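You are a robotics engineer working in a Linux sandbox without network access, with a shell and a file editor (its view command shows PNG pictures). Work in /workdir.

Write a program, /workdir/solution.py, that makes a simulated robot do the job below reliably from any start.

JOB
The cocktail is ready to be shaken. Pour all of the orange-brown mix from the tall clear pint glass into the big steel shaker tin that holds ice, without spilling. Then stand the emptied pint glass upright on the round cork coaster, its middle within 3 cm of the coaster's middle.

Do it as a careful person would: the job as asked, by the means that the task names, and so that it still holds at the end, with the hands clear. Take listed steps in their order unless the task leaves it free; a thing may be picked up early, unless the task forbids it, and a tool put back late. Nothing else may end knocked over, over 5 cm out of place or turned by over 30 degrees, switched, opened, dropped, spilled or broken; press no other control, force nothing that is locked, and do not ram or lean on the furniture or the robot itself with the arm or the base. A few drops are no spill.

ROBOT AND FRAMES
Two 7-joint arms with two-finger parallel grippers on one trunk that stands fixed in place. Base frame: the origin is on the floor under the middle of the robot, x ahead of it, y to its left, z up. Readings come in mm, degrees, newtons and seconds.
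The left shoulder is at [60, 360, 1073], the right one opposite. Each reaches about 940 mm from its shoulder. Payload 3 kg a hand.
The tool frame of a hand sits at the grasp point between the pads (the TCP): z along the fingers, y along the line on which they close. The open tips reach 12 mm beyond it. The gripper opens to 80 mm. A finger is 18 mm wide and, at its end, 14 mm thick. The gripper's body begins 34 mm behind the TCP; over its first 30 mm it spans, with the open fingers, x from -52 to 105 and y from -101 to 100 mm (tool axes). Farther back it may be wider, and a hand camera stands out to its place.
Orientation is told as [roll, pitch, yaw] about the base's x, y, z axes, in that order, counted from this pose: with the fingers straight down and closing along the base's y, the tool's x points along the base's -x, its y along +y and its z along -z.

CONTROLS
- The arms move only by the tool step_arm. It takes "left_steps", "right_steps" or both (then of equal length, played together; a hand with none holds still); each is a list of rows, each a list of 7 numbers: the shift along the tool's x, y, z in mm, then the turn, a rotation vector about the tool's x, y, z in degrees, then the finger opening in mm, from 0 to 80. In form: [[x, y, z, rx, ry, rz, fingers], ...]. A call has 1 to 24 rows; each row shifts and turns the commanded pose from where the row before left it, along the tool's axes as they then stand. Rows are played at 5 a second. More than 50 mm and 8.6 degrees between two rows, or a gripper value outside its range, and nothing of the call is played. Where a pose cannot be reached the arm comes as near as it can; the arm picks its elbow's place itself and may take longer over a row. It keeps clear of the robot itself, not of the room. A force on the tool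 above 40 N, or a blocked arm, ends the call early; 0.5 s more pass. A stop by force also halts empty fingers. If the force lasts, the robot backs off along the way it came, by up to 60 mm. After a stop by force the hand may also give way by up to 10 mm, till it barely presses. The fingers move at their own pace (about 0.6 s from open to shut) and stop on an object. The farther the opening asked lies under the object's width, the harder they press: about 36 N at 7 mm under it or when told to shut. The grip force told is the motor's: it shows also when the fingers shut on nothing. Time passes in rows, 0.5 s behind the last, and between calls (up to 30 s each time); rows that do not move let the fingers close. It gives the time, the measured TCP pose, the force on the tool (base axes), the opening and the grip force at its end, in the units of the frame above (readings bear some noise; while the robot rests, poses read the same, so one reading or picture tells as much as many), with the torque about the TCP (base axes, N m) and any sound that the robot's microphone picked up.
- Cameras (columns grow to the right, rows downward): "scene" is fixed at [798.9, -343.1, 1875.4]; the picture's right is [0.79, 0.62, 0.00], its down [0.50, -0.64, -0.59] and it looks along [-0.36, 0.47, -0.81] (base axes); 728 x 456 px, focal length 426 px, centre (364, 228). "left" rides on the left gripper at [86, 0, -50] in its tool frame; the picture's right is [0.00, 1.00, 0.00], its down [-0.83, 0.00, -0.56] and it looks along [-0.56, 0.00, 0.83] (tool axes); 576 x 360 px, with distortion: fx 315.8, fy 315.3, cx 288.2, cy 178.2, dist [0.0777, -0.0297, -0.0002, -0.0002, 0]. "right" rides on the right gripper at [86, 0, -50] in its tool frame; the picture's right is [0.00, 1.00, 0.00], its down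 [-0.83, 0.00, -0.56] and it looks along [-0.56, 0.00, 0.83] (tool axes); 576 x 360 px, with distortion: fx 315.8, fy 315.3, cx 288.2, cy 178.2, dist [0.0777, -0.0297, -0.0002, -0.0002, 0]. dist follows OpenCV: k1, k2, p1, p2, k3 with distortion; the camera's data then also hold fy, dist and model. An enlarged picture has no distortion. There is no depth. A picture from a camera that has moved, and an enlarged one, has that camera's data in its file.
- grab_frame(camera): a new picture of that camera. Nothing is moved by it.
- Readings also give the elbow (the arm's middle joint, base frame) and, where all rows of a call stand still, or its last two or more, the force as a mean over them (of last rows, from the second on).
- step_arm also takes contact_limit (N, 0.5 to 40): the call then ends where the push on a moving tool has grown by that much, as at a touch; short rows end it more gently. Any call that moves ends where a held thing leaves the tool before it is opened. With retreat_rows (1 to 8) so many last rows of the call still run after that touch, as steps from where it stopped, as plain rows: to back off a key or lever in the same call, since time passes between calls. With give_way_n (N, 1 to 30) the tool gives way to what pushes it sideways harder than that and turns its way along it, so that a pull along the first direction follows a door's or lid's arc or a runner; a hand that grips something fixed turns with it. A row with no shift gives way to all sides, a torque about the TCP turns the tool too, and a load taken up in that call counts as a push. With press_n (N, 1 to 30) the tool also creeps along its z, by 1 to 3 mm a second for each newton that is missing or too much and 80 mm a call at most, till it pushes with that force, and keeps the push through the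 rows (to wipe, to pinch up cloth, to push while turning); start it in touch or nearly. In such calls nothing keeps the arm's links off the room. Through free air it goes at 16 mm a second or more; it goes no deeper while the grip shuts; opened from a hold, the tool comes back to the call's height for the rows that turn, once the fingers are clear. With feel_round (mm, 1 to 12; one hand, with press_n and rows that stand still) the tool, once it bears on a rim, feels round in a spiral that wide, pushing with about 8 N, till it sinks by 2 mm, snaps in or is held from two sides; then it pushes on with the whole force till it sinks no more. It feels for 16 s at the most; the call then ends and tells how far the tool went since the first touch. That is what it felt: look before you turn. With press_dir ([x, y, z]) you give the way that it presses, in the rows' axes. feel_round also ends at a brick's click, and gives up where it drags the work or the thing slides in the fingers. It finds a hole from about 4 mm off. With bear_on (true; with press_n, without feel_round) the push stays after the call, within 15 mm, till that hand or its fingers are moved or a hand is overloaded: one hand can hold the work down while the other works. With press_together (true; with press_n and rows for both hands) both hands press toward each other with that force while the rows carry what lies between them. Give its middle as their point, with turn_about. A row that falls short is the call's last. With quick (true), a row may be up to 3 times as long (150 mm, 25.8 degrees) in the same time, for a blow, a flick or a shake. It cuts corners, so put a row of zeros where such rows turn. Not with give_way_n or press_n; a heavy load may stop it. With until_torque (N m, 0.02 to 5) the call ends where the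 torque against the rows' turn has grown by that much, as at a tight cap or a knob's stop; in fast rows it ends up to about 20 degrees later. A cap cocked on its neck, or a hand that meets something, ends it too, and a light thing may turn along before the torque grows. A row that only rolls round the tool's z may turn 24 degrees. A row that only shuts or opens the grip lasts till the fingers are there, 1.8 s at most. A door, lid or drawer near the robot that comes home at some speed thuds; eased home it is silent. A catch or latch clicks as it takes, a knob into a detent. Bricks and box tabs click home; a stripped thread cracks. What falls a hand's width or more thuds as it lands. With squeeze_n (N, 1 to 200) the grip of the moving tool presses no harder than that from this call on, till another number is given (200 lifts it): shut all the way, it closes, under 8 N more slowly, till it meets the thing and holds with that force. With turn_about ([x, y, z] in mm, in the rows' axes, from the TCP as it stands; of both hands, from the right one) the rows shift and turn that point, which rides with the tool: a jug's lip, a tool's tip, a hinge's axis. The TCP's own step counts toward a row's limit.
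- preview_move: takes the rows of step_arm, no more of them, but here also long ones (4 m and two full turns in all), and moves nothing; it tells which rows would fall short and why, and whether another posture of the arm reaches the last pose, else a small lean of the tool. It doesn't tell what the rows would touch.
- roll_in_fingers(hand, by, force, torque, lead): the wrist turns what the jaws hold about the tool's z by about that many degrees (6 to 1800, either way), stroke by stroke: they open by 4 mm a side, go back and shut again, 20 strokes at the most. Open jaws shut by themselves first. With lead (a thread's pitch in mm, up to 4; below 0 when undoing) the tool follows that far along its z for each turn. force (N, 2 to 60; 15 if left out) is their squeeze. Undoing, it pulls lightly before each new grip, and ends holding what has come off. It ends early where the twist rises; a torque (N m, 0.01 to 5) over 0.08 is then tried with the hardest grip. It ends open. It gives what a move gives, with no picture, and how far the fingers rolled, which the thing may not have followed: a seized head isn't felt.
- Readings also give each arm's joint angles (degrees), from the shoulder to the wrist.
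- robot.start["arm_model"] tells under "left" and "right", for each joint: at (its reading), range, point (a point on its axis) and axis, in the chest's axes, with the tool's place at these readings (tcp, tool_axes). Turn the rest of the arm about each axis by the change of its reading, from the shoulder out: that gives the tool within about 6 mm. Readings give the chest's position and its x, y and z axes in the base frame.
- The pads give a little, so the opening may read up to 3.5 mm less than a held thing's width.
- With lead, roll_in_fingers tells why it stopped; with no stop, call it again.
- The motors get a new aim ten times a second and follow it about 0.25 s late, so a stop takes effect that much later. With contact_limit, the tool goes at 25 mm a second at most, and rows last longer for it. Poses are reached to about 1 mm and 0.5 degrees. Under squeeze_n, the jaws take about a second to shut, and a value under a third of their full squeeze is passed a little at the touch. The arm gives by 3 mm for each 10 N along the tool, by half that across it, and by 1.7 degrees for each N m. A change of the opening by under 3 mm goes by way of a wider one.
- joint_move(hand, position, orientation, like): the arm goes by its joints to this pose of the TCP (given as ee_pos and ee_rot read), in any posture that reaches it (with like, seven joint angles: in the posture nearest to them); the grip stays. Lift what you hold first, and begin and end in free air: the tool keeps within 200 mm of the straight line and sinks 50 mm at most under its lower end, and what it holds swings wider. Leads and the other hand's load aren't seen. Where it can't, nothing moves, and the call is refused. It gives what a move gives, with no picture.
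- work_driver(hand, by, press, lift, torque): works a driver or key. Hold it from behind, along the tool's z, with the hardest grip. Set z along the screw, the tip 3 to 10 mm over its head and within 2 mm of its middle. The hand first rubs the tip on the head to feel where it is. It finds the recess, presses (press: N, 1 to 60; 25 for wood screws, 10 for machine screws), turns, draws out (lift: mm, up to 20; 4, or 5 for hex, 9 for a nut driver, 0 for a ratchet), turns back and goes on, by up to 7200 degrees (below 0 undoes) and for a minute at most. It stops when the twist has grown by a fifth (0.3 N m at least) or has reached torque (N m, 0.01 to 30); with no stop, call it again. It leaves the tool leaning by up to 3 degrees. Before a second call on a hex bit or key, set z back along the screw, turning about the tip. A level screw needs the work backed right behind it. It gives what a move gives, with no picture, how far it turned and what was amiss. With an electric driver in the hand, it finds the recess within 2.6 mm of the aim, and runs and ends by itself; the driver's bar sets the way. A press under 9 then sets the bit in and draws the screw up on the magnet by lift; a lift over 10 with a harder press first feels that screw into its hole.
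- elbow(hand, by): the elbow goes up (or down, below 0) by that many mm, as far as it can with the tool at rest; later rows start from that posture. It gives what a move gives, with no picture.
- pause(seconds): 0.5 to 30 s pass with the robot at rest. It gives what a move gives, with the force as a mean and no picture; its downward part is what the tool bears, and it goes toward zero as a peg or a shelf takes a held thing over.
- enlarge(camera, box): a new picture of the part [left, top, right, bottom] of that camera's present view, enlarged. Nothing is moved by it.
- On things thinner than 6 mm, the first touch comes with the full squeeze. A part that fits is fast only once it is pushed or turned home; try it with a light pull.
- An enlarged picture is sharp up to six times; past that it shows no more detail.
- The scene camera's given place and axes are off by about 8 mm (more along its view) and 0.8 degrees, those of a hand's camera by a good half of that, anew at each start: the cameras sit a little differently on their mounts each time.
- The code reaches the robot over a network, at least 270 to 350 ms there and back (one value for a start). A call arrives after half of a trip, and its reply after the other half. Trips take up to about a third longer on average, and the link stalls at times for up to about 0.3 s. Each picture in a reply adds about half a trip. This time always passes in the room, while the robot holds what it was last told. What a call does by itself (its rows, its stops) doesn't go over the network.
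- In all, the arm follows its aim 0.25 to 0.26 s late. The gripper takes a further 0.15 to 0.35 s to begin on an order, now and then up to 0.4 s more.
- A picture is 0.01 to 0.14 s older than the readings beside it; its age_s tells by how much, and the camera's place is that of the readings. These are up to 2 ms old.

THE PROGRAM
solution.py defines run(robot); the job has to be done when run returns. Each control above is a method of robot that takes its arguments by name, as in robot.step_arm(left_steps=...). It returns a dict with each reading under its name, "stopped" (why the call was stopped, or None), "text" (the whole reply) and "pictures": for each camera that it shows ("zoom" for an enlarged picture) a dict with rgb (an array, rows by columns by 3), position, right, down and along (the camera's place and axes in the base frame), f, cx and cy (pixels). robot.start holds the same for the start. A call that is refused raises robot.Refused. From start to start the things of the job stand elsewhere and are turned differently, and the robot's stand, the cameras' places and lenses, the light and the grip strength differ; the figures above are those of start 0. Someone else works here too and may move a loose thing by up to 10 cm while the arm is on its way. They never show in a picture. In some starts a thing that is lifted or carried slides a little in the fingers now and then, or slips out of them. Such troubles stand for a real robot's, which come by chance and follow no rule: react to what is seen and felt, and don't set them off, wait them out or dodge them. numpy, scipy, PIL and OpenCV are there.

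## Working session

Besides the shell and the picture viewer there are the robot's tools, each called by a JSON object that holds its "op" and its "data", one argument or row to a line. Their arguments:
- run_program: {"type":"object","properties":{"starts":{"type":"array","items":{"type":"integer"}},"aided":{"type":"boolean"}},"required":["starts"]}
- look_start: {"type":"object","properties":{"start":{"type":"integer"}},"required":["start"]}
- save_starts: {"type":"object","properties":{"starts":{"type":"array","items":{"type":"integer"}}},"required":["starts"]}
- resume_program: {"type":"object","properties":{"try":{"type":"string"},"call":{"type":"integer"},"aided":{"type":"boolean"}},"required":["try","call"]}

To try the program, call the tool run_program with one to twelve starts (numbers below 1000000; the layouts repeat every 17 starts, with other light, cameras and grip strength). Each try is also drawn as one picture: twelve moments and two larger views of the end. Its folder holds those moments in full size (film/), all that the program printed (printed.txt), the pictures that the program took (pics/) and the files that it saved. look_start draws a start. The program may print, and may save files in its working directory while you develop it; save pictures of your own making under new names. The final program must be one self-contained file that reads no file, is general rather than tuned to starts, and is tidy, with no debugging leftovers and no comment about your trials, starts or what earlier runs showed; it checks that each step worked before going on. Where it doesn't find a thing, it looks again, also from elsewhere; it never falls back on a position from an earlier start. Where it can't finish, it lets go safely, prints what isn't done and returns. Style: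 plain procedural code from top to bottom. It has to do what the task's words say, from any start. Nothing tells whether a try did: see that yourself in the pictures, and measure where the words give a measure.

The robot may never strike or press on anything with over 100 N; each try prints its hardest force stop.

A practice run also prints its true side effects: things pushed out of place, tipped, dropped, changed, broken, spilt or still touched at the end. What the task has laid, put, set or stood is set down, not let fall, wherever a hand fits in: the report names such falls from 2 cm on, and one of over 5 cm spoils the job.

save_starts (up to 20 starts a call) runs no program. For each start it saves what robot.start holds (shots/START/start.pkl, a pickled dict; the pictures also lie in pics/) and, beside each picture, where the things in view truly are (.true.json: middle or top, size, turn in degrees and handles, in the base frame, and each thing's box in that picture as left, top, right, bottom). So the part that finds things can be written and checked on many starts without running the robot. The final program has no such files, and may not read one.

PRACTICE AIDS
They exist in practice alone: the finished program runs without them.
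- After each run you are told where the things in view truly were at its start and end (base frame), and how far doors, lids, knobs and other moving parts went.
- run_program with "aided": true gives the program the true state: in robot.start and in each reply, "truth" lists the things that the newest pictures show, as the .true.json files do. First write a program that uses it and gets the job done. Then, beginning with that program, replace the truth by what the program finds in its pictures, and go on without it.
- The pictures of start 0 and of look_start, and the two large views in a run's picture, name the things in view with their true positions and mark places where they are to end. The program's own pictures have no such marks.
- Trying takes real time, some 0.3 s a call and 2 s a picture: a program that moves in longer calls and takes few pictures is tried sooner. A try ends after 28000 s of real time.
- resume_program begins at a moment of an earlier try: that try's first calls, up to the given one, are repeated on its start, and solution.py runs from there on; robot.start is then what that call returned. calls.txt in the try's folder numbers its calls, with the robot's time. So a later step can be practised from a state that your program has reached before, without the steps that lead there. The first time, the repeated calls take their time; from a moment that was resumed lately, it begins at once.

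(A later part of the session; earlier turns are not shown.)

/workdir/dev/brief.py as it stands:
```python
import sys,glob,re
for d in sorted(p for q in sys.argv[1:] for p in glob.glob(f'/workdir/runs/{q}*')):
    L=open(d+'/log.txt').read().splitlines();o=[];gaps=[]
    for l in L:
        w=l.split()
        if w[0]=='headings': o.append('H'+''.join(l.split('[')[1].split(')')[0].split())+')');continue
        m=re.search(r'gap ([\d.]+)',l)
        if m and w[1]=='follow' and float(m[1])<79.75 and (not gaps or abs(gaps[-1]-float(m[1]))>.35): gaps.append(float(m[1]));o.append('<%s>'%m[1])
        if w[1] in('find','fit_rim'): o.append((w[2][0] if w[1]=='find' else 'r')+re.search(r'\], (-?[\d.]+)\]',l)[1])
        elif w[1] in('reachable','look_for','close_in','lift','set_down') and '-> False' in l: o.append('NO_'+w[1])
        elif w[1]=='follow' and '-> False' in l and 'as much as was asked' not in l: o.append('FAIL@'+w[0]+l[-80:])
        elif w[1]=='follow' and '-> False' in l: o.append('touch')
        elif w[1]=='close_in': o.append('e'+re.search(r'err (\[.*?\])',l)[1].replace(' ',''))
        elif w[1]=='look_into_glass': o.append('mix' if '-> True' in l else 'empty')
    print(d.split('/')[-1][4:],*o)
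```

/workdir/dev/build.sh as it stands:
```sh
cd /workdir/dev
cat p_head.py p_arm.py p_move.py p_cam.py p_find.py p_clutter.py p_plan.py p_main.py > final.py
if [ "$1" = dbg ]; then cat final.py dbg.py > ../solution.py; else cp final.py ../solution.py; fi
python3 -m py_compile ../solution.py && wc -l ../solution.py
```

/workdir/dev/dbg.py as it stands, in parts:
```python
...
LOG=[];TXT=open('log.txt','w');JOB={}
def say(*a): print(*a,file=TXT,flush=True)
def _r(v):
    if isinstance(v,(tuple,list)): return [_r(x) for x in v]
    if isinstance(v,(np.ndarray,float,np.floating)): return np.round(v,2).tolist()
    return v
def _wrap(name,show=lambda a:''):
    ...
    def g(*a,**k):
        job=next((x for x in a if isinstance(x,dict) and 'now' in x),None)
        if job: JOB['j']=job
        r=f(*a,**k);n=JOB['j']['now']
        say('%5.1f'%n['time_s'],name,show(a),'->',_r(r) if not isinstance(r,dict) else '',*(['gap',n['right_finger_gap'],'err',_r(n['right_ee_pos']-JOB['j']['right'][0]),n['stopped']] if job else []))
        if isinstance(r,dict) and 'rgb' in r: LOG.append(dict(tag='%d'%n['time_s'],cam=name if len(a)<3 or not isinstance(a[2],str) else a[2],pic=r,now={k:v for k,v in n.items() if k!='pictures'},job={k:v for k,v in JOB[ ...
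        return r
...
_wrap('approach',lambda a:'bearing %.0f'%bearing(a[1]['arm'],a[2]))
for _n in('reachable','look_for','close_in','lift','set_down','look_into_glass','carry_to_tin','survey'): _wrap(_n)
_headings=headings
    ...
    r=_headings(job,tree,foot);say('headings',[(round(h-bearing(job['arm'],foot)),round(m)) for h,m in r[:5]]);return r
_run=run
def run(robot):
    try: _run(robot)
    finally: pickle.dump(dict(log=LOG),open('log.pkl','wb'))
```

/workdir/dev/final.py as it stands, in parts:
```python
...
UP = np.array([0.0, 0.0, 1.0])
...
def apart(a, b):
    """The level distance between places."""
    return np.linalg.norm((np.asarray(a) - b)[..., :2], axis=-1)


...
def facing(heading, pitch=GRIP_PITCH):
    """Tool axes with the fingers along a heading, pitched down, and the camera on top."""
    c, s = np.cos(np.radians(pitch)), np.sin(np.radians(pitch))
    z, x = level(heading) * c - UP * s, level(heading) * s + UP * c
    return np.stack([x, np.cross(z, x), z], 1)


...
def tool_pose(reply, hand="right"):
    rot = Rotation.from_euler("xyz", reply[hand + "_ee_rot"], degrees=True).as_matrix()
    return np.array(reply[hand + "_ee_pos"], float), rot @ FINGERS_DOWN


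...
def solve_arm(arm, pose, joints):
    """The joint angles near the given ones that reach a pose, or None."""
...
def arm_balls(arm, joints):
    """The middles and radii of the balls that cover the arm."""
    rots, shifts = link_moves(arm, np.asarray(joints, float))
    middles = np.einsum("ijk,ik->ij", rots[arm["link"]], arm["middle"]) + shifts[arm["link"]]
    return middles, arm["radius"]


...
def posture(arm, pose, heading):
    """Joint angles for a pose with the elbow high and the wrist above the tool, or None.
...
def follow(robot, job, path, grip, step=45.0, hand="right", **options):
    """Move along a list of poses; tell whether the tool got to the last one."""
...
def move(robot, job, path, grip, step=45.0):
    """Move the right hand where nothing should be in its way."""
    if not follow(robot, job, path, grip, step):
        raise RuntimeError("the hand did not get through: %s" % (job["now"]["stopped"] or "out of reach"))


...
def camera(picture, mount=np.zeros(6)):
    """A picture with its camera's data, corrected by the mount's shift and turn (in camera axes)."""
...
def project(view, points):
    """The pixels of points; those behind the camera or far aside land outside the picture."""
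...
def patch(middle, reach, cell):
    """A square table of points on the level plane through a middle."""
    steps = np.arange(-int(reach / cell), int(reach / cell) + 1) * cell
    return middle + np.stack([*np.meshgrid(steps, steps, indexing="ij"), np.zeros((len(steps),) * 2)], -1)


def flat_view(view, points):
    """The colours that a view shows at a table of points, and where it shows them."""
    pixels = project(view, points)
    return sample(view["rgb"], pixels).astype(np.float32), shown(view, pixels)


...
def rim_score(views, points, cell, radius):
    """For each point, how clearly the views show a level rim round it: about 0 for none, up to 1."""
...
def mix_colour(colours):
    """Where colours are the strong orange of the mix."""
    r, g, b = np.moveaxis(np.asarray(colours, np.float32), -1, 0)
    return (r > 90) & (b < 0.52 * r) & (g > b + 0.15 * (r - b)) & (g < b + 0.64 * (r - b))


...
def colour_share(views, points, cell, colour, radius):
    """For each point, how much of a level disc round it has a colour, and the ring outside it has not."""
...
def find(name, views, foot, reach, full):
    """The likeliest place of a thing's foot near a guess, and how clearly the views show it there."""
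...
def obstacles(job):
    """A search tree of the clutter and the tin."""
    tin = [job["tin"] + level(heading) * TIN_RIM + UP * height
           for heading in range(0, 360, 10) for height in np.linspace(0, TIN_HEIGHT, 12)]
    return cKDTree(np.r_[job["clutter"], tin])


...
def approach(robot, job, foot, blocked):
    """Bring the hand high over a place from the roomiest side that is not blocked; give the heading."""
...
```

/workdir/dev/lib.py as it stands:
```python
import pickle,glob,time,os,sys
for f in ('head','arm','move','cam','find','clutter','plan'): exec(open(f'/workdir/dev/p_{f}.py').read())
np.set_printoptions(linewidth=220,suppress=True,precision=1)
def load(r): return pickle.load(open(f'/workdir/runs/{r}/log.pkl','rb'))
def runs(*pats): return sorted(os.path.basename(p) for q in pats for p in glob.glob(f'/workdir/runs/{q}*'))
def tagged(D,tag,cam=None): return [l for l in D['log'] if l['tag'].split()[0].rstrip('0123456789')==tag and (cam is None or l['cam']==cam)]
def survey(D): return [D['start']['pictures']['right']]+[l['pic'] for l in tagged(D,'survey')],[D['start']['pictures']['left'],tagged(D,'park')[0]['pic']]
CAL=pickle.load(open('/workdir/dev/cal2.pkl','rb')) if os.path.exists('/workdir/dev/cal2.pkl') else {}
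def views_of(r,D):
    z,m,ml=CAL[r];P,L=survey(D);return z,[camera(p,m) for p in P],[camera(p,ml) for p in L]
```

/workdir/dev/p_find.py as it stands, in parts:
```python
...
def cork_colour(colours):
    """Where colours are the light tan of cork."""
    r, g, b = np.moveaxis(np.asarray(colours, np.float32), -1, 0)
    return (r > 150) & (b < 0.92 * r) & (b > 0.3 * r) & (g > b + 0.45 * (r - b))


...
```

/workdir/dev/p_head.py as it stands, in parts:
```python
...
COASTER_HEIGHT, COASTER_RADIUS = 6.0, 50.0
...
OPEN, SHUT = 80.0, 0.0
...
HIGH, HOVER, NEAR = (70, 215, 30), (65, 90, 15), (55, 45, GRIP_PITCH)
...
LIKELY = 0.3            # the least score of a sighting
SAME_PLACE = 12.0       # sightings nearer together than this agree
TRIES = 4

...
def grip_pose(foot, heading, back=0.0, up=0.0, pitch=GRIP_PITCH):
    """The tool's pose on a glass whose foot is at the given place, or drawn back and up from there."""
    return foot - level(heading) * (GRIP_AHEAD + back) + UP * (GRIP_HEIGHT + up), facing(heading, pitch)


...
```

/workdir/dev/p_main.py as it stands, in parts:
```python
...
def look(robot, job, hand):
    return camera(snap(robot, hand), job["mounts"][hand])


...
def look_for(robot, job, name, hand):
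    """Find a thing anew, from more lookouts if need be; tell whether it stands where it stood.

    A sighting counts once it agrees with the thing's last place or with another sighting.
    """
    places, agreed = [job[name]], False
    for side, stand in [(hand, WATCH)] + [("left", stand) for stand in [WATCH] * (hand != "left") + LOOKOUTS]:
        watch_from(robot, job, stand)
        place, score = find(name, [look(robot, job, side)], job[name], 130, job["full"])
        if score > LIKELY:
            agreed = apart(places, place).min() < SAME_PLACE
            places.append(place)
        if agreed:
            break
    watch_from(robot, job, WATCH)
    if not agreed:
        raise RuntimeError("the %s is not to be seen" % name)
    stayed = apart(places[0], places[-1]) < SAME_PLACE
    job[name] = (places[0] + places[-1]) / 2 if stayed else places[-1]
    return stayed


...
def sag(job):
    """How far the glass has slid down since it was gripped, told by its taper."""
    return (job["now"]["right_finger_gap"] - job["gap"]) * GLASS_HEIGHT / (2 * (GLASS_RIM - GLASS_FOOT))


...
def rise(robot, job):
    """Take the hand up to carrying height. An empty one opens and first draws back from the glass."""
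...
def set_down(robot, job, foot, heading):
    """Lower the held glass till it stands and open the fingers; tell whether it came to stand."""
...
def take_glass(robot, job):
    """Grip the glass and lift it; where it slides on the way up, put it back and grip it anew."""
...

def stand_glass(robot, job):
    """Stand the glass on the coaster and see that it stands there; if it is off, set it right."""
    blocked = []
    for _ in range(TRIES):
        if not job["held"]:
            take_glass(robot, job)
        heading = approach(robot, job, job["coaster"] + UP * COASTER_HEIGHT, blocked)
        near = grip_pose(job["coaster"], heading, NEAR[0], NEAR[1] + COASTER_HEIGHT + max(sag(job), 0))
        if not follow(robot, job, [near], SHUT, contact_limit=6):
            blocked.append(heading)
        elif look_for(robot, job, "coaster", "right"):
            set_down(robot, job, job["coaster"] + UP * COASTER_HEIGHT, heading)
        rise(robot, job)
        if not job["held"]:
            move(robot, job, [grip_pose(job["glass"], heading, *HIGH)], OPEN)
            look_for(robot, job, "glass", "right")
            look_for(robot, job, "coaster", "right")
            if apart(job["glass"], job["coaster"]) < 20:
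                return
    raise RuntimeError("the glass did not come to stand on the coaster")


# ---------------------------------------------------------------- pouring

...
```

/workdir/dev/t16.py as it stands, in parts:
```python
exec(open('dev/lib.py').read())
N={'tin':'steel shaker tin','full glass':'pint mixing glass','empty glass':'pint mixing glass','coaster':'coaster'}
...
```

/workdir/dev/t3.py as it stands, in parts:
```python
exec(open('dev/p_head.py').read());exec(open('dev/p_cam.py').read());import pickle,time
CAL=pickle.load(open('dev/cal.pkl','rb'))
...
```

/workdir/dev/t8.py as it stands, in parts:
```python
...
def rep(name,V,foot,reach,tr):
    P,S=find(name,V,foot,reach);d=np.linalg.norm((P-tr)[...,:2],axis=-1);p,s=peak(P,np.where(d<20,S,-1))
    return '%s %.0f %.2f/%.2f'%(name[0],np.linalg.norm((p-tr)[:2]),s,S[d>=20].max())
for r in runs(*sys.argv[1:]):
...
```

```bash
cd /workdir; grep -v "look \|find\|fit_rim" runs/016_start101/log.txt | cut -c1-130 | head -48; awk '{print $4}' runs/016_start101/calls.txt | sort | uniq -c; grep -c "reachable  -> False" runs/016_start10*/log.txt; grep "headings\|approach\|lift" runs/016_start106/log.txt | cut -c1-130
python3 - <<'E'
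import pickle,cv2,numpy as np,glob
ims=[]
for s in (104,105,107,102):
    L=pickle.load(open(f'runs/016_start{s}/log.pkl','rb'))['log']
    k=[i for i,l in enumerate(L) if l['cam']=='look_closely'][-1]
    for l in L[k+1:k+5]: ims.append(cv2.resize(l['pic']['rgb'],(432,270),interpolation=cv2.INTER_AREA))
    while len(ims)%4: ims.append(ims[0]*0)
P=sorted(glob.glob('runs/016_start108/pics/*.png'));print(len(P),P[:9])
for p in P[4:8]: ims.append(cv2.resize(cv2.imread(p)[...,::-1],(432,270),interpolation=cv2.INTER_AREA))
cv2.imwrite('dev/v.png',np.vstack([np.hstack(ims[i:i+4]) for i in range(0,len(ims),4)])[...,::-1])
E
```

```text
  5.0 follow (3, [510.49, 451.83, 1452.76]) -> True gap 79.9 err [-0.1, 0.1, 0.0] None
 12.4 follow (20, [358.14, -248.78, 1340.46]) -> True gap 79.9 err [0.06, 0.88, 0.34] None
 15.1 follow (1, [589.36, -229.36, 1340.46]) -> True gap 79.9 err [-0.36, 0.56, -2.26] None
 18.1 follow (1, [577.32, 67.53, 1340.46]) -> True gap 79.9 err [1.28, -0.63, 0.04] None
 20.8 follow (1, [399.42, 205.74, 1336.42]) -> True gap 79.9 err [-0.42, 0.56, -2.12] None
 23.4 follow (1, [338.14, 8.78, 1340.46]) -> True gap 79.9 err [0.06, 0.22, -0.76] None
 25.6 follow (1, [363.77, -100.0, 1330.59]) -> True gap 79.9 err [-1.57, -0.4, -1.79] None
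 25.6 survey  -> None gap 79.9 err [-1.57, -0.4, -1.79] None
headings [(85, 25), (80, 22), (90, 17), (75, 17), (70, 10)]
 48.8 reachable  -> True gap 79.9 err [-0.27, -0.1, -1.59] None
 62.0 follow (37, [571.83, -26.09, 1205.11]) -> True gap 79.9 err [-0.43, 2.39, -1.21] None
 63.2 reachable  -> True gap 79.9 err [-0.63, 1.99, -0.81] None
 64.7 follow (1, [566.25, -29.67, 1205.11]) -> True gap 79.9 err [-0.25, 1.37, -0.61] None
 65.8 reachable  -> True gap 79.9 err [-0.25, 1.57, -0.71] None
 67.5 follow (2, [577.08, -22.03, 1205.11]) -> True gap 79.9 err [-0.48, 1.93, -1.11] None
 68.6 reachable  -> True gap 79.9 err [-0.48, 1.53, -1.01] None
 70.5 follow (3, [560.39, -32.75, 1205.11]) -> True gap 79.9 err [-0.99, 0.25, -0.01] None
 71.7 reachable  -> True gap 79.9 err [-0.79, 0.25, -0.41] None
 73.2 follow (1, [554.27, -35.32, 1205.11]) -> True gap 79.9 err [-1.27, 0.42, -0.21] None
 74.3 reachable  -> True gap 79.9 err [-1.17, 0.42, -0.21] None
 76.4 follow (4, [581.95, -17.53, 1205.11]) -> True gap 79.9 err [-0.75, 1.23, -0.11] None
 77.5 reachable  -> True gap 79.9 err [-0.75, 1.03, 0.09] None
 79.9 follow (5, [547.95, -37.33, 1205.11]) -> True gap 79.9 err [-1.25, 0.93, -1.11] None
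 81.0 reachable  -> True gap 79.9 err [-1.75, 0.93, -0.91] None
 83.4 follow (5, [586.41, -12.63, 1205.11]) -> True gap 79.9 err [-1.11, 1.03, 0.19] None
 84.5 reachable  -> True gap 79.9 err [-1.41, 1.13, -0.21] None
 87.0 follow (6, [541.49, -38.79, 1205.11]) -> True gap 79.9 err [-0.49, 1.59, -0.51] None
 88.1 reachable  -> True gap 79.9 err [-0.39, 1.49, -0.51] None
 89.7 follow (1, [534.92, -39.68, 1205.11]) -> True gap 79.9 err [-0.02, 0.88, -0.21] None
 90.8 reachable  -> True gap 79.9 err [0.18, 0.78, -0.31] None
 93.5 follow (7, [590.42, -7.35, 1205.11]) -> True gap 79.9 err [-0.12, 0.05, 0.09] None
 94.6 reachable  -> True gap 79.9 err [-0.22, 0.05, 0.49] None
104.5 follow (37, [452.0, 35.71, 1205.11]) -> True gap 79.9 err [-1.7, 1.09, -1.31] None
105.6 approach bearing 40 -> 360.22 gap 79.9 err [-1.6, 1.19, -1.01] None
105.6 look_for  -> True gap 79.9 err [-1.6, 1.19, -1.01] None
112.2 follow (1, [457.0, 35.72, 1080.11]) -> True gap 79.9 err [0.3, 0.08, 0.59] None
117.8 follow (2, [466.3, 37.86, 979.11]) -> True gap 79.9 err [-0.1, 1.14, 0.39] None
121.9 follow (2, [521.3, 38.08, 990.11]) -> True gap 79.9 err [-0.7, 0.82, -1.21] None
121.9 close_in  -> True gap 79.9 err [-0.7, 0.82, -1.21] None
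125.6 follow (1, [521.3, 38.08, 1010.11]) -> True gap 78.7 err [-0.7, 0.12, 1.09] None
125.6 lift  -> False gap 78.7 err [-0.7, 0.12, 1.09] None
126.8 follow (1, [521.3, 38.08, 964.11]) -> False gap 78.7 err [0.0, 0.0, 0.0] stopped in row 2 (right hand): the force on the too
130.6 follow (1, [521.3, 38.08, 979.11]) -> True gap 79.9 err [0.4, 0.22, 6.19] None
130.6 set_down  -> True gap 79.9 err [0.4, 0.22, 6.19] None
135.2 follow (1, [466.3, 37.86, 979.11]) -> True gap 79.9 err [-0.6, 0.14, -0.21] None
138.0 follow (1, [466.3, 37.86, 1195.11]) -> True gap 79.9 err [-1.6, 0.54, -0.51] None
headings [(85, 27), (80, 23), (75, 18), (90, 18), (70, 12)]
139.3 reachable  -> True gap 79.9 err [-1.6, 0.64, -0.81] None
     54 elbow
      2 enlarge
     24 grab_frame
      1 pause
     50 preview_move
    125 step_arm
runs/016_start100/log.txt:0
runs/016_start101/log.txt:0
runs/016_start102/log.txt:0
runs/016_start103/log.txt:0
runs/016_start104/log.txt:0
runs/016_start105/log.txt:0
runs/016_start106/log.txt:0
runs/016_start107/log.txt:0
runs/016_start108/log.txt:0
headings [(95, 3), (90, 1), (120, -1), (115, -2), (100, -2)]
 86.2 approach bearing 52 -> 136.92 gap 80.2 err [-0.11, 0.41, -1.54] None
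108.7 lift  -> False gap 79.9 err [-0.18, -1.6, -0.04] None
headings [(95, 3), (90, 1), (120, -1), (115, -2), (100, -2)]
158.9 approach bearing 52 -> 136.94 gap 80.0 err [0.87, -0.81, -0.44] None
179.3 lift  -> False gap 79.8 err [-0.08, -0.3, 1.06] None
headings [(95, 3), (90, 1), (120, -1), (115, -2), (100, -3)]
222.3 approach bearing 52 -> 136.74 gap 79.9 err [1.25, 0.79, -0.84] None
244.7 lift  -> True gap 76.7 err [-0.07, 1.51, 0.36] None
headings [(55, 20), (45, 17), (50, 15), (60, 10), (40, 6)]
296.1 approach bearing 30 -> 85.09 gap 80.2 err [1.11, 1.92, 1.78] None
16 ['runs/016_start108/pics/000_left.png', 'runs/016_start108/pics/000_right.png', 'runs/016_start108/pics/000_scene.png', 'runs/016_start108/pics/002_left.png', 'runs/016_start108/pics/007_right.png', 'runs/016_start108/pics/009_right.png', 'runs/016_start108/pics/012_right.png', 'runs/016_start108/pics/014_right.png', 'runs/016_start108/pics/017_right.png']
```

View /workdir/dev/v.png

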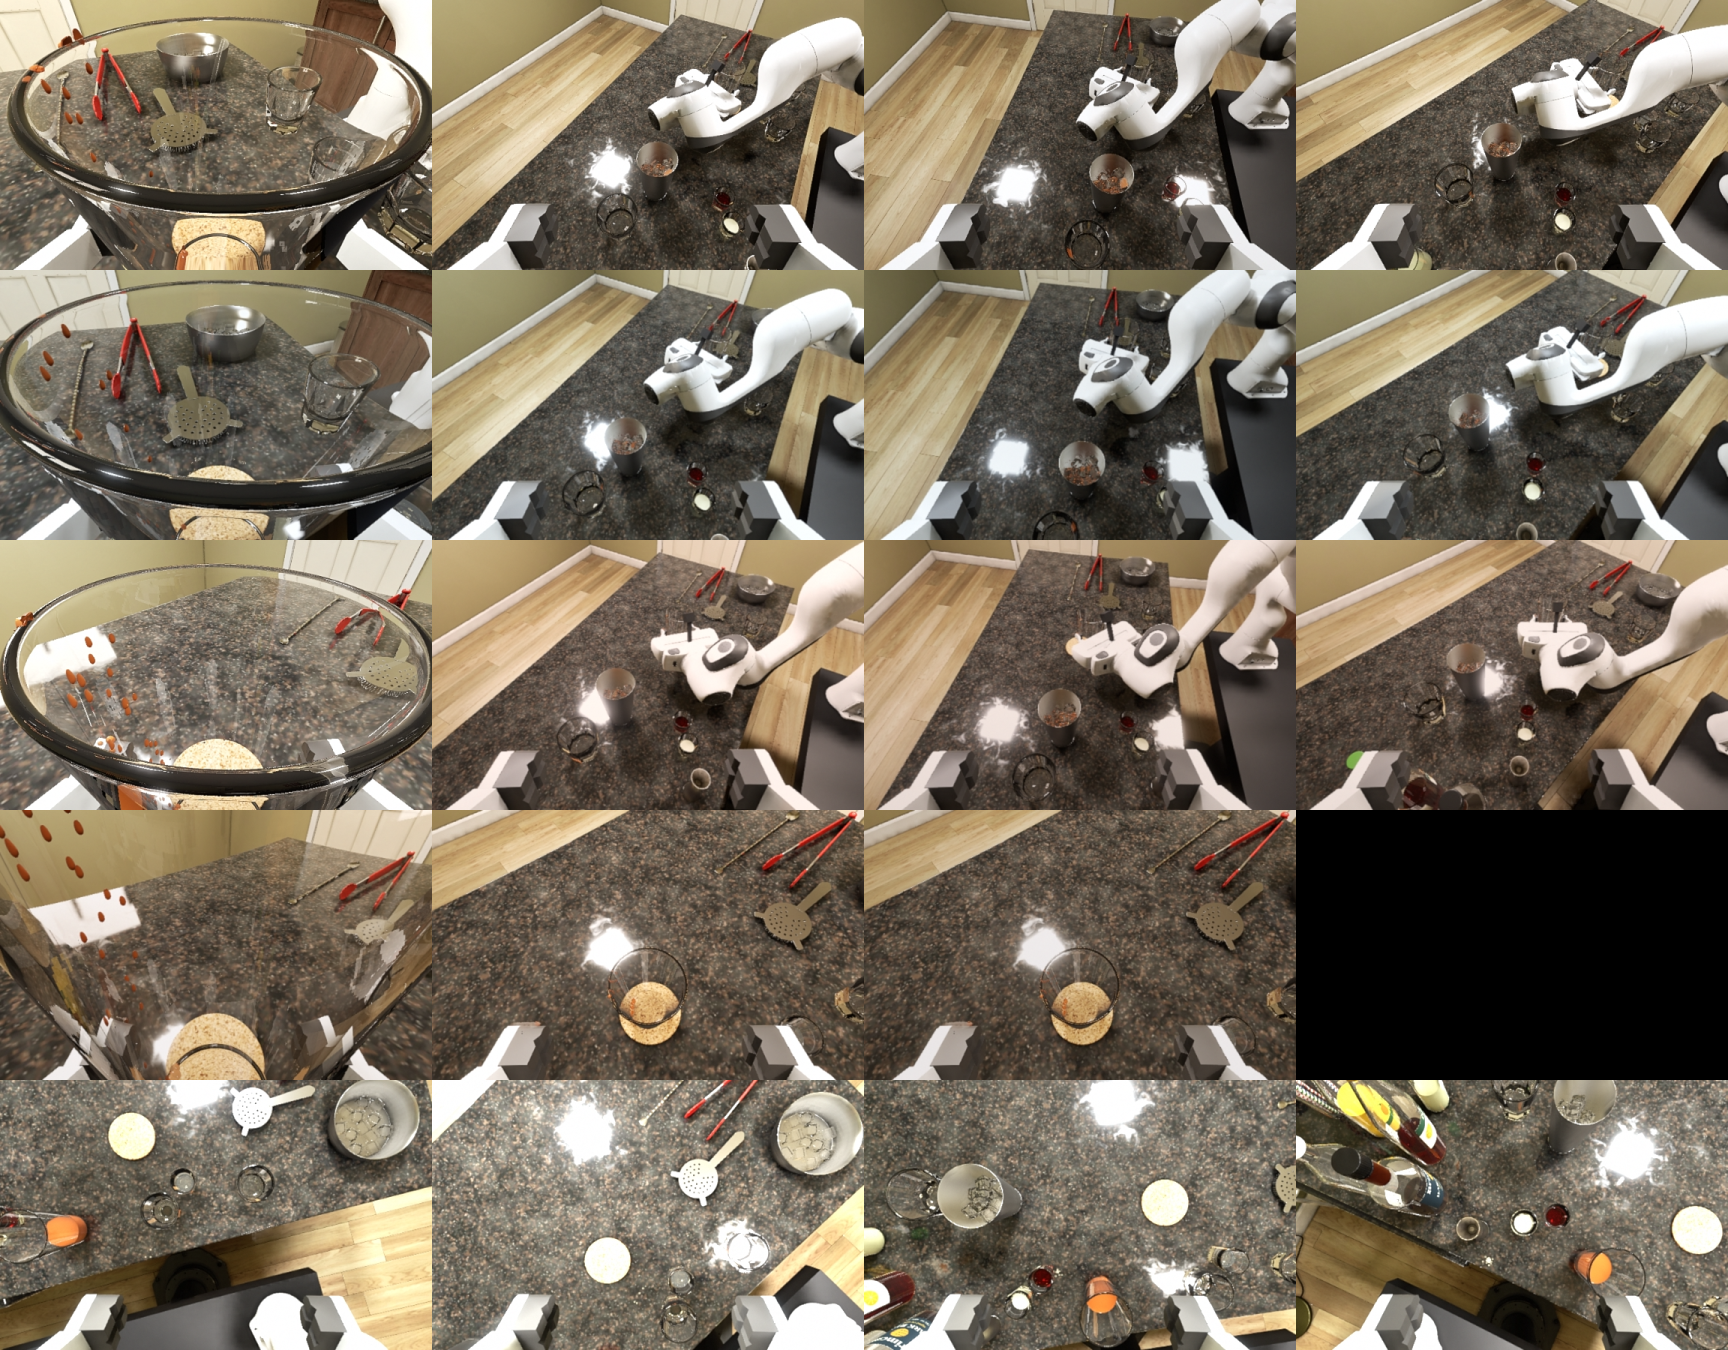

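```bash
cd /workdir; cat > dev/t17.py <<'E'
exec(open('dev/lib.py').read())
import json
for p in sorted(glob.glob('runs/016_start108/pics/*.png'))[3:8]:
    j=json.load(open(p[:-4]+'.json'));j={k:np.array(v) if isinstance(v,list) else v for k,v in j.items()};j['rgb']=cv2.imread(p)[...,::-1].copy()
    c,s=flat_view(camera(j),patch(np.array([612,-123,916.]),25,2));c=c.reshape(-1,3);print(p[-13:],np.percentile(c,[10,50,90],axis=0).round().tolist())
def cork2(colours):
    r, g, b = np.moveaxis(np.asarray(colours, np.float32), -1, 0)
    return (r > 150) & (b < r - 6) & (b > 0.3 * r) & (g > b + 0.45 * (r - b))
old=cork_colour
for r in runs('015','016'):
    L=load(r)['log'];k=[i for i,l in enumerate(L) if l['cam']=='look_closely']
    if not k: continue
    l=L[k[-1]+1];C=l['job']['coaster'];o=[]
    for cork_colour in(old,cork2):
        p,s=find('coaster',[l['pic']],C,130,False);o+=['%.0f %.2f'%(apart(p,C),s)]
    P=patch(C+UP*6,215,2);a=rim_score([l['pic']],P,2,50);b=colour_share([l['pic']],P,2,cork2,50);far=(apart(P,C)>15)&(apart(P,C)<130);near=apart(P,C)<10
    print(r,o,'rim %.2f/%.2f col %.2f/%.2f min %.2f/%.2f'%(a[near].max(),a[far].max(),b[near].max(),b[far].max(),np.minimum(a,b)[near].max(),np.minimum(a,b)[far].max()))
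E
python3 dev/t17.py
```

```text
/002_left.png [[222.0, 202.0, 158.0], [229.0, 211.0, 171.0], [232.0, 216.0, 179.0]]
007_right.png [[253.0, 252.0, 205.0], [255.0, 255.0, 224.0], [255.0, 255.0, 238.0]]
009_right.png [[253.0, 253.0, 237.0], [255.0, 255.0, 250.0], [255.0, 255.0, 254.0]]
012_right.png [[253.0, 253.0, 218.0], [255.0, 255.0, 235.0], [255.0, 255.0, 247.0]]
014_right.png [[253.0, 253.0, 226.0], [255.0, 255.0, 245.0], [255.0, 255.0, 252.0]]
015_start8 ['4 0.46', '4 0.46'] rim 0.46/0.31 col 0.75/0.72 min 0.46/0.31
016_start100 ['2 0.44', '2 0.44'] rim 0.44/0.27 col 0.73/0.73 min 0.44/0.13
016_start101 ['2 0.40', '2 0.40'] rim 0.40/0.20 col 0.78/0.73 min 0.40/0.14
016_start102 ['7 0.40', '7 0.40'] rim 0.40/0.28 col 0.71/0.69 min 0.40/0.20
016_start103 ['3 0.30', '3 0.30'] rim 0.30/0.29 col 0.38/0.35 min 0.30/0.18
016_start104 ['20 0.24', '20 0.24'] rim 0.20/0.25 col 0.59/0.56 min 0.20/0.24
016_start105 ['2 0.20', '2 0.20'] rim 0.20/0.22 col 0.43/0.38 min 0.20/0.18
016_start106 ['2 0.49', '2 0.49'] rim 0.49/0.17 col 0.61/0.62 min 0.49/0.12
016_start107 ['2 0.20', '2 0.20'] rim 0.20/0.20 col 0.42/0.40 min 0.20/0.18
```

```bash
cd /workdir; python3 - <<'E'
s=open('dev/p_find.py').read()
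s=s.replace('''    """Where colours are the light tan of cork."""
    r, g, b = np.moveaxis(np.asarray(colours, np.float32), -1, 0)
    return (r > 150) & (b < 0.92 * r) & (b > 0.3 * r) & (g > b + 0.45 * (r - b))''','''    """Where colours are the light tan of cork, or too bright to tell."""
    r, g, b = np.moveaxis(np.asarray(colours, np.float32), -1, 0)
    return (r > 150) & (b < 0.92 * r) & (b > 0.3 * r) & (g > b + 0.45 * (r - b)) | (np.minimum(r, g) > 240)''')
open('dev/p_find.py','w').write(s)
s=open('dev/p_main.py').read()
s=s.replace('''    stayed = apart(places[0], places[-1]) < SAME_PLACE
    job[name] = (places[0] + places[-1]) / 2 if stayed else places[-1]
    return stayed
''','''    job[name] = places[-1]
    return apart(places[0], places[-1]) < SAME_PLACE
''')
a=s.index("def stand_glass");b=s.index("# ---------------------------------------------------------------- pouring")
s=s[:a]+'''def coaster_below(robot, job):
    """Whether the hand's camera, looking through the held glass, shows the coaster still in its place."""
    place, score = find("coaster", [look(robot, job, "right")], job["coaster"], 130, False)
    return score > LIKELY / 2 and apart(place, job["coaster"]) < SAME_PLACE


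def stand_glass(robot, job):
    """Stand the glass on the coaster and see that it stands there; if it is off, set it right."""
    blocked, just_seen = [], False
    for _ in range(TRIES):
        if not job["held"]:
            take_glass(robot, job)
        foot = job["coaster"] + UP * COASTER_HEIGHT
        heading = approach(robot, job, foot, blocked)
        near = grip_pose(foot, heading, NEAR[0], NEAR[1] + max(sag(job), 0))
        if not follow(robot, job, [near], SHUT, contact_limit=6):
            blocked.append(heading)
        elif just_seen or coaster_below(robot, job):
            set_down(robot, job, foot, heading)
        rise(robot, job)
        if job["held"]:
            just_seen = look_for(robot, job, "coaster", "left")
            continue
        move(robot, job, [grip_pose(job["glass"], heading, *HIGH)], OPEN)
        look_for(robot, job, "glass", "right")
        look_for(robot, job, "coaster", "right")
        if apart(job["glass"], job["coaster"]) < 20:
            return
    raise RuntimeError("the glass did not come to stand on the coaster")


'''+s[b:]
open('dev/p_main.py','w').write(s)
s=open('dev/p_head.py').read()
s=s.replace("TRIES = 4","TRIES = 5")
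open('dev/p_head.py','w').write(s)
s=open('dev/dbg.py').read()
s=s.replace("n['stopped']] if job","'F',n['right_force'],'q',[round(v) for v in n['right_joint angles']],n['stopped']] if job")
s=s.replace("'carry_to_tin',","'carry_to_tin','coaster_below','set_fingers',")
s=s.replace("_run=run\n","""ROOM=[];_room=room_along
def room_along(job,tree,poses,joints):
    r=_room(job,tree,poses,joints)
    if isinstance(joints,list): say('room',_r(r),joints);ROOM.append((poses,joints,r,job['tin']))
    return r
_run=run
""").replace("dict(log=LOG)","dict(log=LOG,room=ROOM,job={k:v for k,v in JOB['j'].items() if k!='now'})")
open('dev/dbg.py','w').write(s)
s=open('dev/brief.py').read()
s=s.replace("        m=re.search(r'gap","        if w[0]=='room': o.append('R%.0f'%float(w[1][1:-1]));continue\n        m=re.search(r'gap").replace("'set_down')","'set_down','coaster_below')")
open('dev/brief.py','w').write(s)
E
sh dev/build.sh dbg; rm -rf __pycache__
```

```text
935 ../solution.py
```

{"op": "run_program", "data": {
  "starts": [101,106]
}}

```text
start 101: the program ran to its end; ended at 282 s after 137 calls; force stops 0; side effects: none; picture: runs/017_start101/film.png
truly, at the start (base frame, mm): pint mixing glass middle [528.0, 37.0, 983.0], turned -131.0 degrees; steel shaker tin middle [625.0, 215.0, 999.0], turned 90.0 degrees; coaster middle [609.0, -254.0, 913.0], turned -72.0 degrees; bottle cap middle [380.0, 428.0, 1163.0], turned 68.0 degrees; bottle cap middle [480.0, 478.0, 1206.0], turned 60.0 degrees; ice cube middle [617.0, 219.0, 1049.0], turned 173.0 degrees; ice cube middle [607.0, 192.0, 1040.0], turned -134.0 degrees; ice cube middle [597.0, 215.0, 1034.0], turned -155.0 degrees; ice cube middle [609.0, 240.0, 1034.0], turned 122.0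 degrees; ice cube middle [631.0, 219.0, 1029.0], turned 40.0 degrees; ice cube middle [651.0, 218.0, 1019.0], turned 52.0 degrees; ice cube middle [638.0, 239.0, 1009.0], turned 69.0 degrees; steel jigger middle [362.0, 297.0, 971.0], turned 90.0 degrees; ice cube middle [639.0, 193.0, 1008.0], turned -48.0 degrees; tall dark rum bottle middle [380.0, 428.0, 1040.0], turned 68.0 degrees; red bitter bottle middle [480.0, 478.0, 1061.0], turned 60.0 degrees
truly, at the end (base frame, mm): pint mixing glass middle [606.0, -247.0, 989.0], turned 123.0 degrees; steel shaker tin middle [625.0, 215.0, 999.0], turned 90.0 degrees; coaster middle [609.0, -254.0, 913.0], turned -73.0 degrees; syrup shot glass middle [431.0, -211.0, 943.0], turned 62.0 degrees; small rocks glass middle [384.0, -156.0, 949.0], turned 102.0 degrees; coil cocktail strainer middle [551.0, -437.0, 917.0], turned -89.0 degrees; small rocks glass middle [388.0, -345.0, 949.0], turned 120.0 degrees; ice cube middle [607.0, 192.0, 1040.0], turned -133.0 degrees; ice cube middle [639.0, 193.0, 1008.0], turned -48.0 degrees; ice cube middle [617.0, 220.0, 1049.0], turned 171.0 degrees; ice cube middle [597.0, 215.0, 1034.0], turned -155.0 degrees; ice cube middle [631.0, 219.0, 1029.0], turned 42.0 degrees; ice cube middle [651.0, 218.0, 1019.0], turned 53.0 degrees
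The mix is in the tin and the glass stands on the coaster.

start 106: the program ran to its end; ended at 280 s after 122 calls; force stops 0; side effects: none; picture: runs/017_start106/film.png
truly, at the start (base frame, mm): pint mixing glass middle [399.0, 75.0, 983.0], turned -43.0 degrees; steel shaker tin middle [625.0, 265.0, 999.0], turned 90.0 degrees; coaster middle [639.0, -24.0, 913.0], turned 137.0 degrees; bottle cap middle [480.0, 528.0, 1206.0], turned 60.0 degrees; bottle cap middle [380.0, 478.0, 1163.0], turned 68.0 degrees; bottle cap middle [365.0, 588.0, 1136.0], turned 75.0 degrees; ice cube middle [617.0, 269.0, 1049.0], turned 173.0 degrees; ice cube middle [597.0, 265.0, 1034.0], turned -155.0 degrees; ice cube middle [609.0, 290.0, 1034.0], turned 122.0 degrees; ice cube middle [607.0, 242.0, 1040.0], turned -134.0 degrees; ice cube middle [631.0, 269.0, 1029.0], turned 40.0 degrees; red bitter bottle middle [480.0, 528.0, 1061.0], turned 60.0 degrees; tall dark rum bottle middle [380.0, 478.0, 1040.0], turned 68.0 degrees; ice cube middle [651.0, 268.0, 1019.0], turned 52.0 degrees; ice cube middle [638.0, 289.0, 1009.0], turned 69.0 degrees; bottle cap middle [490.0, 650.0, 1116.0], turned 70.0 degrees
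truly, at the end (base frame, mm): pint mixing glass middle [641.0, -26.0, 989.0], turned -103.0 degrees; steel shaker tin middle [625.0, 265.0, 999.0], turned 90.0 degrees; coaster middle [639.0, -23.0, 913.0], turned 137.0 degrees; bottle cap middle [480.0, 528.0, 1206.0], turned 60.0 degrees; bottle cap middle [380.0, 478.0, 1163.0], turned 68.0 degrees; syrup shot glass middle [431.0, -161.0, 943.0], turned 62.0 degrees; small rocks glass middle [384.0, -106.0, 949.0], turned 102.0 degrees; bottle cap middle [365.0, 588.0, 1136.0], turned 75.0 degrees; ice cube middle [607.0, 242.0, 1040.0], turned -132.0 degrees; bottle cap middle [490.0, 650.0, 1116.0], turned 70.0 degrees; coil cocktail strainer middle [551.0, -387.0, 917.0], turned -89.0 degrees; ice cube middle [639.0, 243.0, 1008.0], turned -49.0 degrees; bottle cap middle [590.0, 565.0, 1061.0], turned 65.0 degrees; small rocks glass middle [388.0, -295.0, 949.0], turned 120.0 degrees; red bitter bottle middle [480.0, 528.0, 1061.0], turned 60.0 degrees
The mix is in the tin and the glass stands on the coaster.
```

```bash
cd /workdir; python3 dev/brief.py 017; grep -A6 -m1 "lift  -> False" runs/017_start101/log.txt | cut -c1-170; cat > dev/t18.py <<'E'
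exec(open('dev/lib.py').read())
for r in runs(*sys.argv[1:]):
    D=load(r);job=D['job'];tree=obstacles(job);arm=job['arm']
    for poses,joints,res,tin in D['room'][:3]:
        print(r,res,np.array(joints));q=np.array(joints)
        h=np.degrees(np.arctan2(poses[-1][1][1,2],poses[-1][1][0,2]));print(' plan',posture(arm,poses[-1],h))
        for p in poses:
            q=solve_arm(arm,p,q)
            if q is None: print(' none');break
            m,rad=arm_balls(arm,q);d,k=tree.query(m);j=np.argmin(d-rad);print('  ',q,'room %.0f ball %d'%(d[j]-rad[j]-6,j),m[j],tree.data[k[j]],'floor %.0f'%((m[:10,2]-rad[:10]).min()-910))
E
python3 dev/t18.py 017 | head -50
```

```text
start101 g0.7 t1.01 c0.84 H(85,25) R-12 R-14 R-12 R-24 R-14 R-21 R-40 R-25 R-22 R-6 g0.87 r0.97 e[-1.0,0.72,-0.11] <79.2> NO_lift touch H(85,25) R-3 R-4 R-2 R-17 R-6 R-11 R-32 R-14 R-11 R-38 R-8 g0.85 r0.98 e[0.7,0.95,1.59] <75.6> t0.92 r1.49 mix t0.9 r1.34 empty <74.6> H(240,30) <74.0> R27 c0.45 touch g0.7 c0.73
start106 g0.8 t0.94 c0.88 H(90,1) R-10 R-26 R-54 R-42 R-7 g0.98 r1.25 e[0.22,0.5,0.16] <79.6> NO_lift touch H(90,1) R-10 R-27 R-55 R-43 R-7 g0.95 r1.22 e[0.41,-0.01,0.06] <76.1> t0.82 r1.38 mix t0.75 r1.28 mix t0.63 r1.29 empty t0.61 <75.3> <74.7> r1.27 empty H(55,20) <75.7> R20 <76.9> c0.21 NO_coaster_below c0.94 H(55,20) R20 touch g0.78 c0.74
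127.9 lift  -> False gap 79.2 err [-0.6, 0.52, 0.89] F [0.2, 1.4, 3.1] q [37, 12, 17, 133, -121, 69, -32] None
129.2 follow (1, [520.6, 38.08, 964.51]) -> False gap 79.2 err [0.0, 0.0, 0.0] F [0.3, 0.0, -2.7] q [37, 12, 17, 133, -121, 69, -32] stopped in row 2 (right hand): the fo
130.6 set_fingers  -> None gap 79.9 err [-0.3, 0.62, 0.2] F [-0.9, 0.0, -0.6] q [37, 12, 17, 133, -121, 69, -32] None
133.0 follow (1, [520.6, 38.08, 979.51]) -> True gap 79.9 err [-0.9, 0.02, -0.41] F [0.4, 0.2, -0.3] q [38, 17, 17, 132, -122, 72, -29] None
133.0 set_down  -> True gap 79.9 err [-0.9, 0.02, -0.41] F [0.4, 0.2, -0.3] q [38, 17, 17, 132, -122, 72, -29] None
134.4 set_fingers  -> None gap 79.9 err [-0.9, 0.02, -0.41] F [0.2, -1.3, -0.2] q [38, 17, 17, 132, -122, 72, -29] None
137.6 follow (1, [465.6, 37.86, 979.51]) -> True gap 79.9 err [-0.0, 0.34, 0.19] F [0.0, 0.5, 0.7] q [41, 13, 20, 138, -117, 75, -29] None
017_start101 (np.float64(-11.689038637115644), np.float64(50.21207049656273)) [ 7.  16.5 11.  88.3 53.3 96.8 69.1]
 plan [ 32.3  35.2 -15.4 101.5  81.9 104.1  41.5]
   [ 6.8 16.5 10.9 88.2 53.3 97.  68.8] room 100 ball 2 [ 396.5 -273.  1391.6] [ 396.  -312.  1230.5] floor 337
   [ 4.7 25.7 12.  97.7 62.3 95.1 54.1] room 28 ball 2 [ 443.2 -275.2 1302.9] [ 396.  -312.  1230.5] floor 168
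   [ 3.2 33.  13.5 98.3 67.9 98.3 48.4] room 3 ball 1 [ 419.2 -295.9 1295.5] [ 396.  -312.  1230.5] floor 88
   [ 4.  38.6 12.9 97.4 66.6 96.4 44.1] room -12 ball 1 [ 438.8 -291.9 1261. ] [ 396.  -312.  1230.5] floor 32
   [  7.1  36.3  15.  101.9  69.7  91.6  43.2] room -2 ball 1 [ 423.4 -264.7 1268. ] [ 396.  -312.  1230.5] floor 32
   [  6.9  35.1  15.2 102.1  69.9  91.9  44. ] room 0 ball 1 [ 419.3 -265.7 1275.1] [ 396.  -312.  1230.5] floor 43
017_start101 (np.float64(-13.974869736131055), np.float64(49.45589961034196)) [ 6.8 12.2 10.6 94.5 55.5 92.3 69.8]
 plan [ 32.8  32.4 -15.4 106.1  85.  100.   40.8]
   [ 6.7 12.2 10.5 94.4 55.5 92.3 69.5] room 105 ball 2 [ 376.3 -276.6 1397.7] [ 378.  -312.  1230.5] floor 337
   [  4.7  21.7  11.3 103.6  65.8  91.   53.4] room 25 ball 2 [ 424.9 -278.2 1310.4] [ 396.  -312.  1230.5] floor 168
   [  3.3  29.3  12.7 104.1  71.8  94.7  46.7] room 5 ball 2 [ 452.8 -279.6 1258.7] [ 396.  -312.  1230.5] floor 88
   [  3.9  35.   12.2 103.2  70.6  92.9  42.3] room -14 ball 1 [ 425.9 -293.6 1271.6] [ 396.  -312.  1230.5] floor 32
   [  7.3  33.5  14.6 106.3  74.   88.1  41.7] room -1 ball 1 [ 412.5 -265.3 1276. ] [ 396.  -312.  1230.5] floor 32
   [  7.1  32.3  14.7 106.6  74.2  88.5  42.6] room 3 ball 1 [ 408.1 -266.3 1283.1] [ 396.  -312.  1230.5] floor 43
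017_start101 (np.float64(-12.010349168905407), np.float64(48.50064891425535)) [  6.7   8.1  10.3 100.1  57.7  87.7  70.7]
 plan [ 33.3  29.8 -15.3 110.5  88.3  96.   40. ]
   [  6.6   8.   10.3 100.2  57.6  87.7  70.5] room 110 ball 2 [ 355.7 -279.1 1402.4] [ 372.  -312.  1230.5] floor 337
   [  5.   17.9  10.7 109.2  69.4  87.   52.8] room 27 ball 2 [ 406.1 -280.1 1316.9] [ 396.  -312.  1230.5] floor 168
   [  3.6  25.7  12.  109.6  75.9  91.2  45.2] room -4 ball 2 [ 435.8 -281.1 1266.1] [ 396.  -312.  1230.5] floor 88
   [  4.2  31.7  11.6 108.6  75.   89.6  40.5] room -12 ball 1 [ 412.4 -294.2 1281. ] [ 396.  -312.  1230.5] floor 32
   [  7.7  30.9  14.1 110.5  78.7  84.9  40.1] room 3 ball 1 [ 401.3 -265.  1283.2] [ 396.  -312.  1230.5] floor 32
   [  7.5  29.6  14.2 110.8  78.8  85.1  41. ] room 7 ball 1 [ 396.6 -266.  1290.3] [ 396.  -312.  1230.5] floor 43
017_start106 (np.float64(-9.951335322607079), np.float64(55.597348375391334)) [ 12.9  10.3  14.1  95.6  51.  102.3  63.6]
 plan [ 43.6  30.  -16.4 109.8  74.9 107.4  36.5]
   [ 12.9  10.3  14.1  96.   51.1 102.   63.4] room 102 ball 16 [ 442.8  -66.2 1230.8] [ 318.   -42.  1230.3] floor 336
   [ 11.7  20.6  14.2 104.9  58.   99.6  49.8] room 23 ball 16 [ 442.9  -66.3 1093.5] [ 420.  -102.  1070.3] floor 167
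   [ 10.7  28.4  15.2 105.6  62.7 102.5  44.6] room 8 ball 16 [ 436.2  -61.1 1038.9] [ 414.   -84.  1030.3] floor 88
   [ 11.6  34.2  14.6 104.9  60.9  99.8  40.3] room -10 ball 0 [ 294.4 -290.7 1289.6] [ 306.  -282.  1230.3] floor 32
   [ 14.5  31.1  16.8 110.5  64.4  95.   39.3] room 1 ball 18 [422.  -50.  985.5] [402.  -66.  990.3] floor 32
   [ 14.3  29.9  17.  110.7  64.7  95.6  40.1] room 1 ball 18 [421.9 -50.  996.4] [402.  -66.  990.3] floor 43
017_start106 (np.float64(-26.263287482678855), np.float64(56.42301429223826)) [ 13.6  14.6  14.8  90.   48.6 105.9  62.6]
 plan [ 43.5  32.6 -16.3 105.3  72.  111.1  36.7]
   [ 13.5  14.5  14.7  90.2  48.7 105.9  62.6] room 92 ball 0 [ 207.4 -303.2 1358.9] [ 306.  -282.  1230.3] floor 336
   [ 12.2  24.5  15.   99.3  54.8 103.2  50.3] room 33 ball 16 [ 454.9  -62.  1093.5] [ 420.  -102.  1070.3] floor 167
   [ 11.2  32.   16.  100.   59.2 105.8  45.8] room 1 ball 0 [ 285.9 -292.3 1298.9] [ 306.  -282.  1230.3] floor 88
   [ 12.1  37.6  15.3  99.3  57.2 103.1  41.7] room -26 ball 0 [ 305.5 -285.1 1275. ] [ 306.  -282.  1230.3] floor 32
   [ 14.7  33.8  17.3 106.2  60.3  98.3  40.4] room -7 ball 0 [ 287.  -275.  1291.9] [ 306.  -276.  1230.3] floor 32
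   [ 14.5  32.6  17.5 106.4  60.7  98.8  41.2] room -0 ball 0 [ 282.7 -276.8 1296.9] [ 306.  -276.  1230.3] floor 43
017_start106 (np.float64(-53.66834297088175), np.float64(41.54175048780593)) [ 20.2  40.7  19.7  50.8  37.4 129.2  62.4]
 plan [ 42.8  46.7 -13.9  80.   58.7 129.4  36.3]
   [ 20.1  40.2  19.7  51.4  37.4 129.   62.1] room -31 ball 0 [ 297.9 -243.5 1264.1] [ 306.  -264.  1230.3] floor 289
   [ 17.8  46.3  19.7  65.2  40.4 124.3  53.6] room -54 ball 0 [ 320.2 -247.5 1235.1] [ 318.  -264.  1230.3] floor 167
   [ 16.8  52.8  20.8  66.7  44.5 126.   53.1] room -44 ball 0 [ 337.1 -246.  1202.8] [ 318.  -264.  1210.3] floor 88
   [ 17.8  57.5  19.6  65.8  41.7 123.8  49.1] room -34 ball 0 [ 344.8 -239.3 1177.5] [ 318.  -264.  1170.3] floor 32
   [ 18.5  48.3  20.   82.1  42.7 116.7  44.6] room -48 ball 0 [ 323.5 -241.9 1225.5] [ 318.  -264.  1230.3] floor 32
   [ 18.3  47.3  20.3  82.2  43.2 117.3  45.3] room -50 ball 0 [ 321.2 -243.4 1230.5] [ 318.  -264.  1230.3] floor 43
```

```bash
cd /workdir; cat > dev/t19.py <<'E'
exec(open('dev/lib.py').read())
ims=[]
for r in runs(*sys.argv[1:]):
    D=load(r);o=[]
    for k,l in enumerate(l for l in D['log'] if l['cam']=='look_closely'):
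        place,rot=tool_pose(l['now']);axes=rot@facing(0).T;sag=(l['now']['right_finger_gap']-l['job']['gap'])/.19
        P=place+patch(np.array([6,0,-60-sag]),22,2.)@axes.T;c=flat_view(l['pic'],P)[0];o.append('%.2f'%mix_colour(c).mean())
        im=l['pic']['rgb'].copy();px=project(l['pic'],P[[0,0,-1,-1],[0,-1,-1,0]]);cv2.polylines(im,[px.astype(np.int32)],True,(0,255,0),1)
        cv2.putText(im,r[4:]+' '+o[-1],(5,26),0,0.9,(0,255,0),2)
        if k==1 or len(sys.argv)<3: ims.append(cv2.resize(im[40:320,140:440],(255,238),interpolation=cv2.INTER_AREA))
    print(r,o)
while len(ims)%6: ims.append(ims[0]*0)
cv2.imwrite('dev/v.png',np.vstack([np.hstack(ims[i:i+6]) for i in range(0,len(ims),6)])[...,::-1])
E
python3 dev/t19.py 015 016 017
```

```text
015_start8 ['0.67', '0.01']
016_start100 ['0.59', '0.00']
016_start101 ['0.54', '0.00']
016_start102 ['0.73', '0.00']
016_start103 ['0.64', '0.01']
016_start104 ['0.78', '0.02']
016_start105 ['0.38', '0.00']
016_start106 ['0.84', '0.05']
016_start107 ['0.43', '0.00']
016_start108 []
017_start101 ['0.70', '0.01']
017_start106 ['0.86', '0.16', '0.11', '0.09']
```

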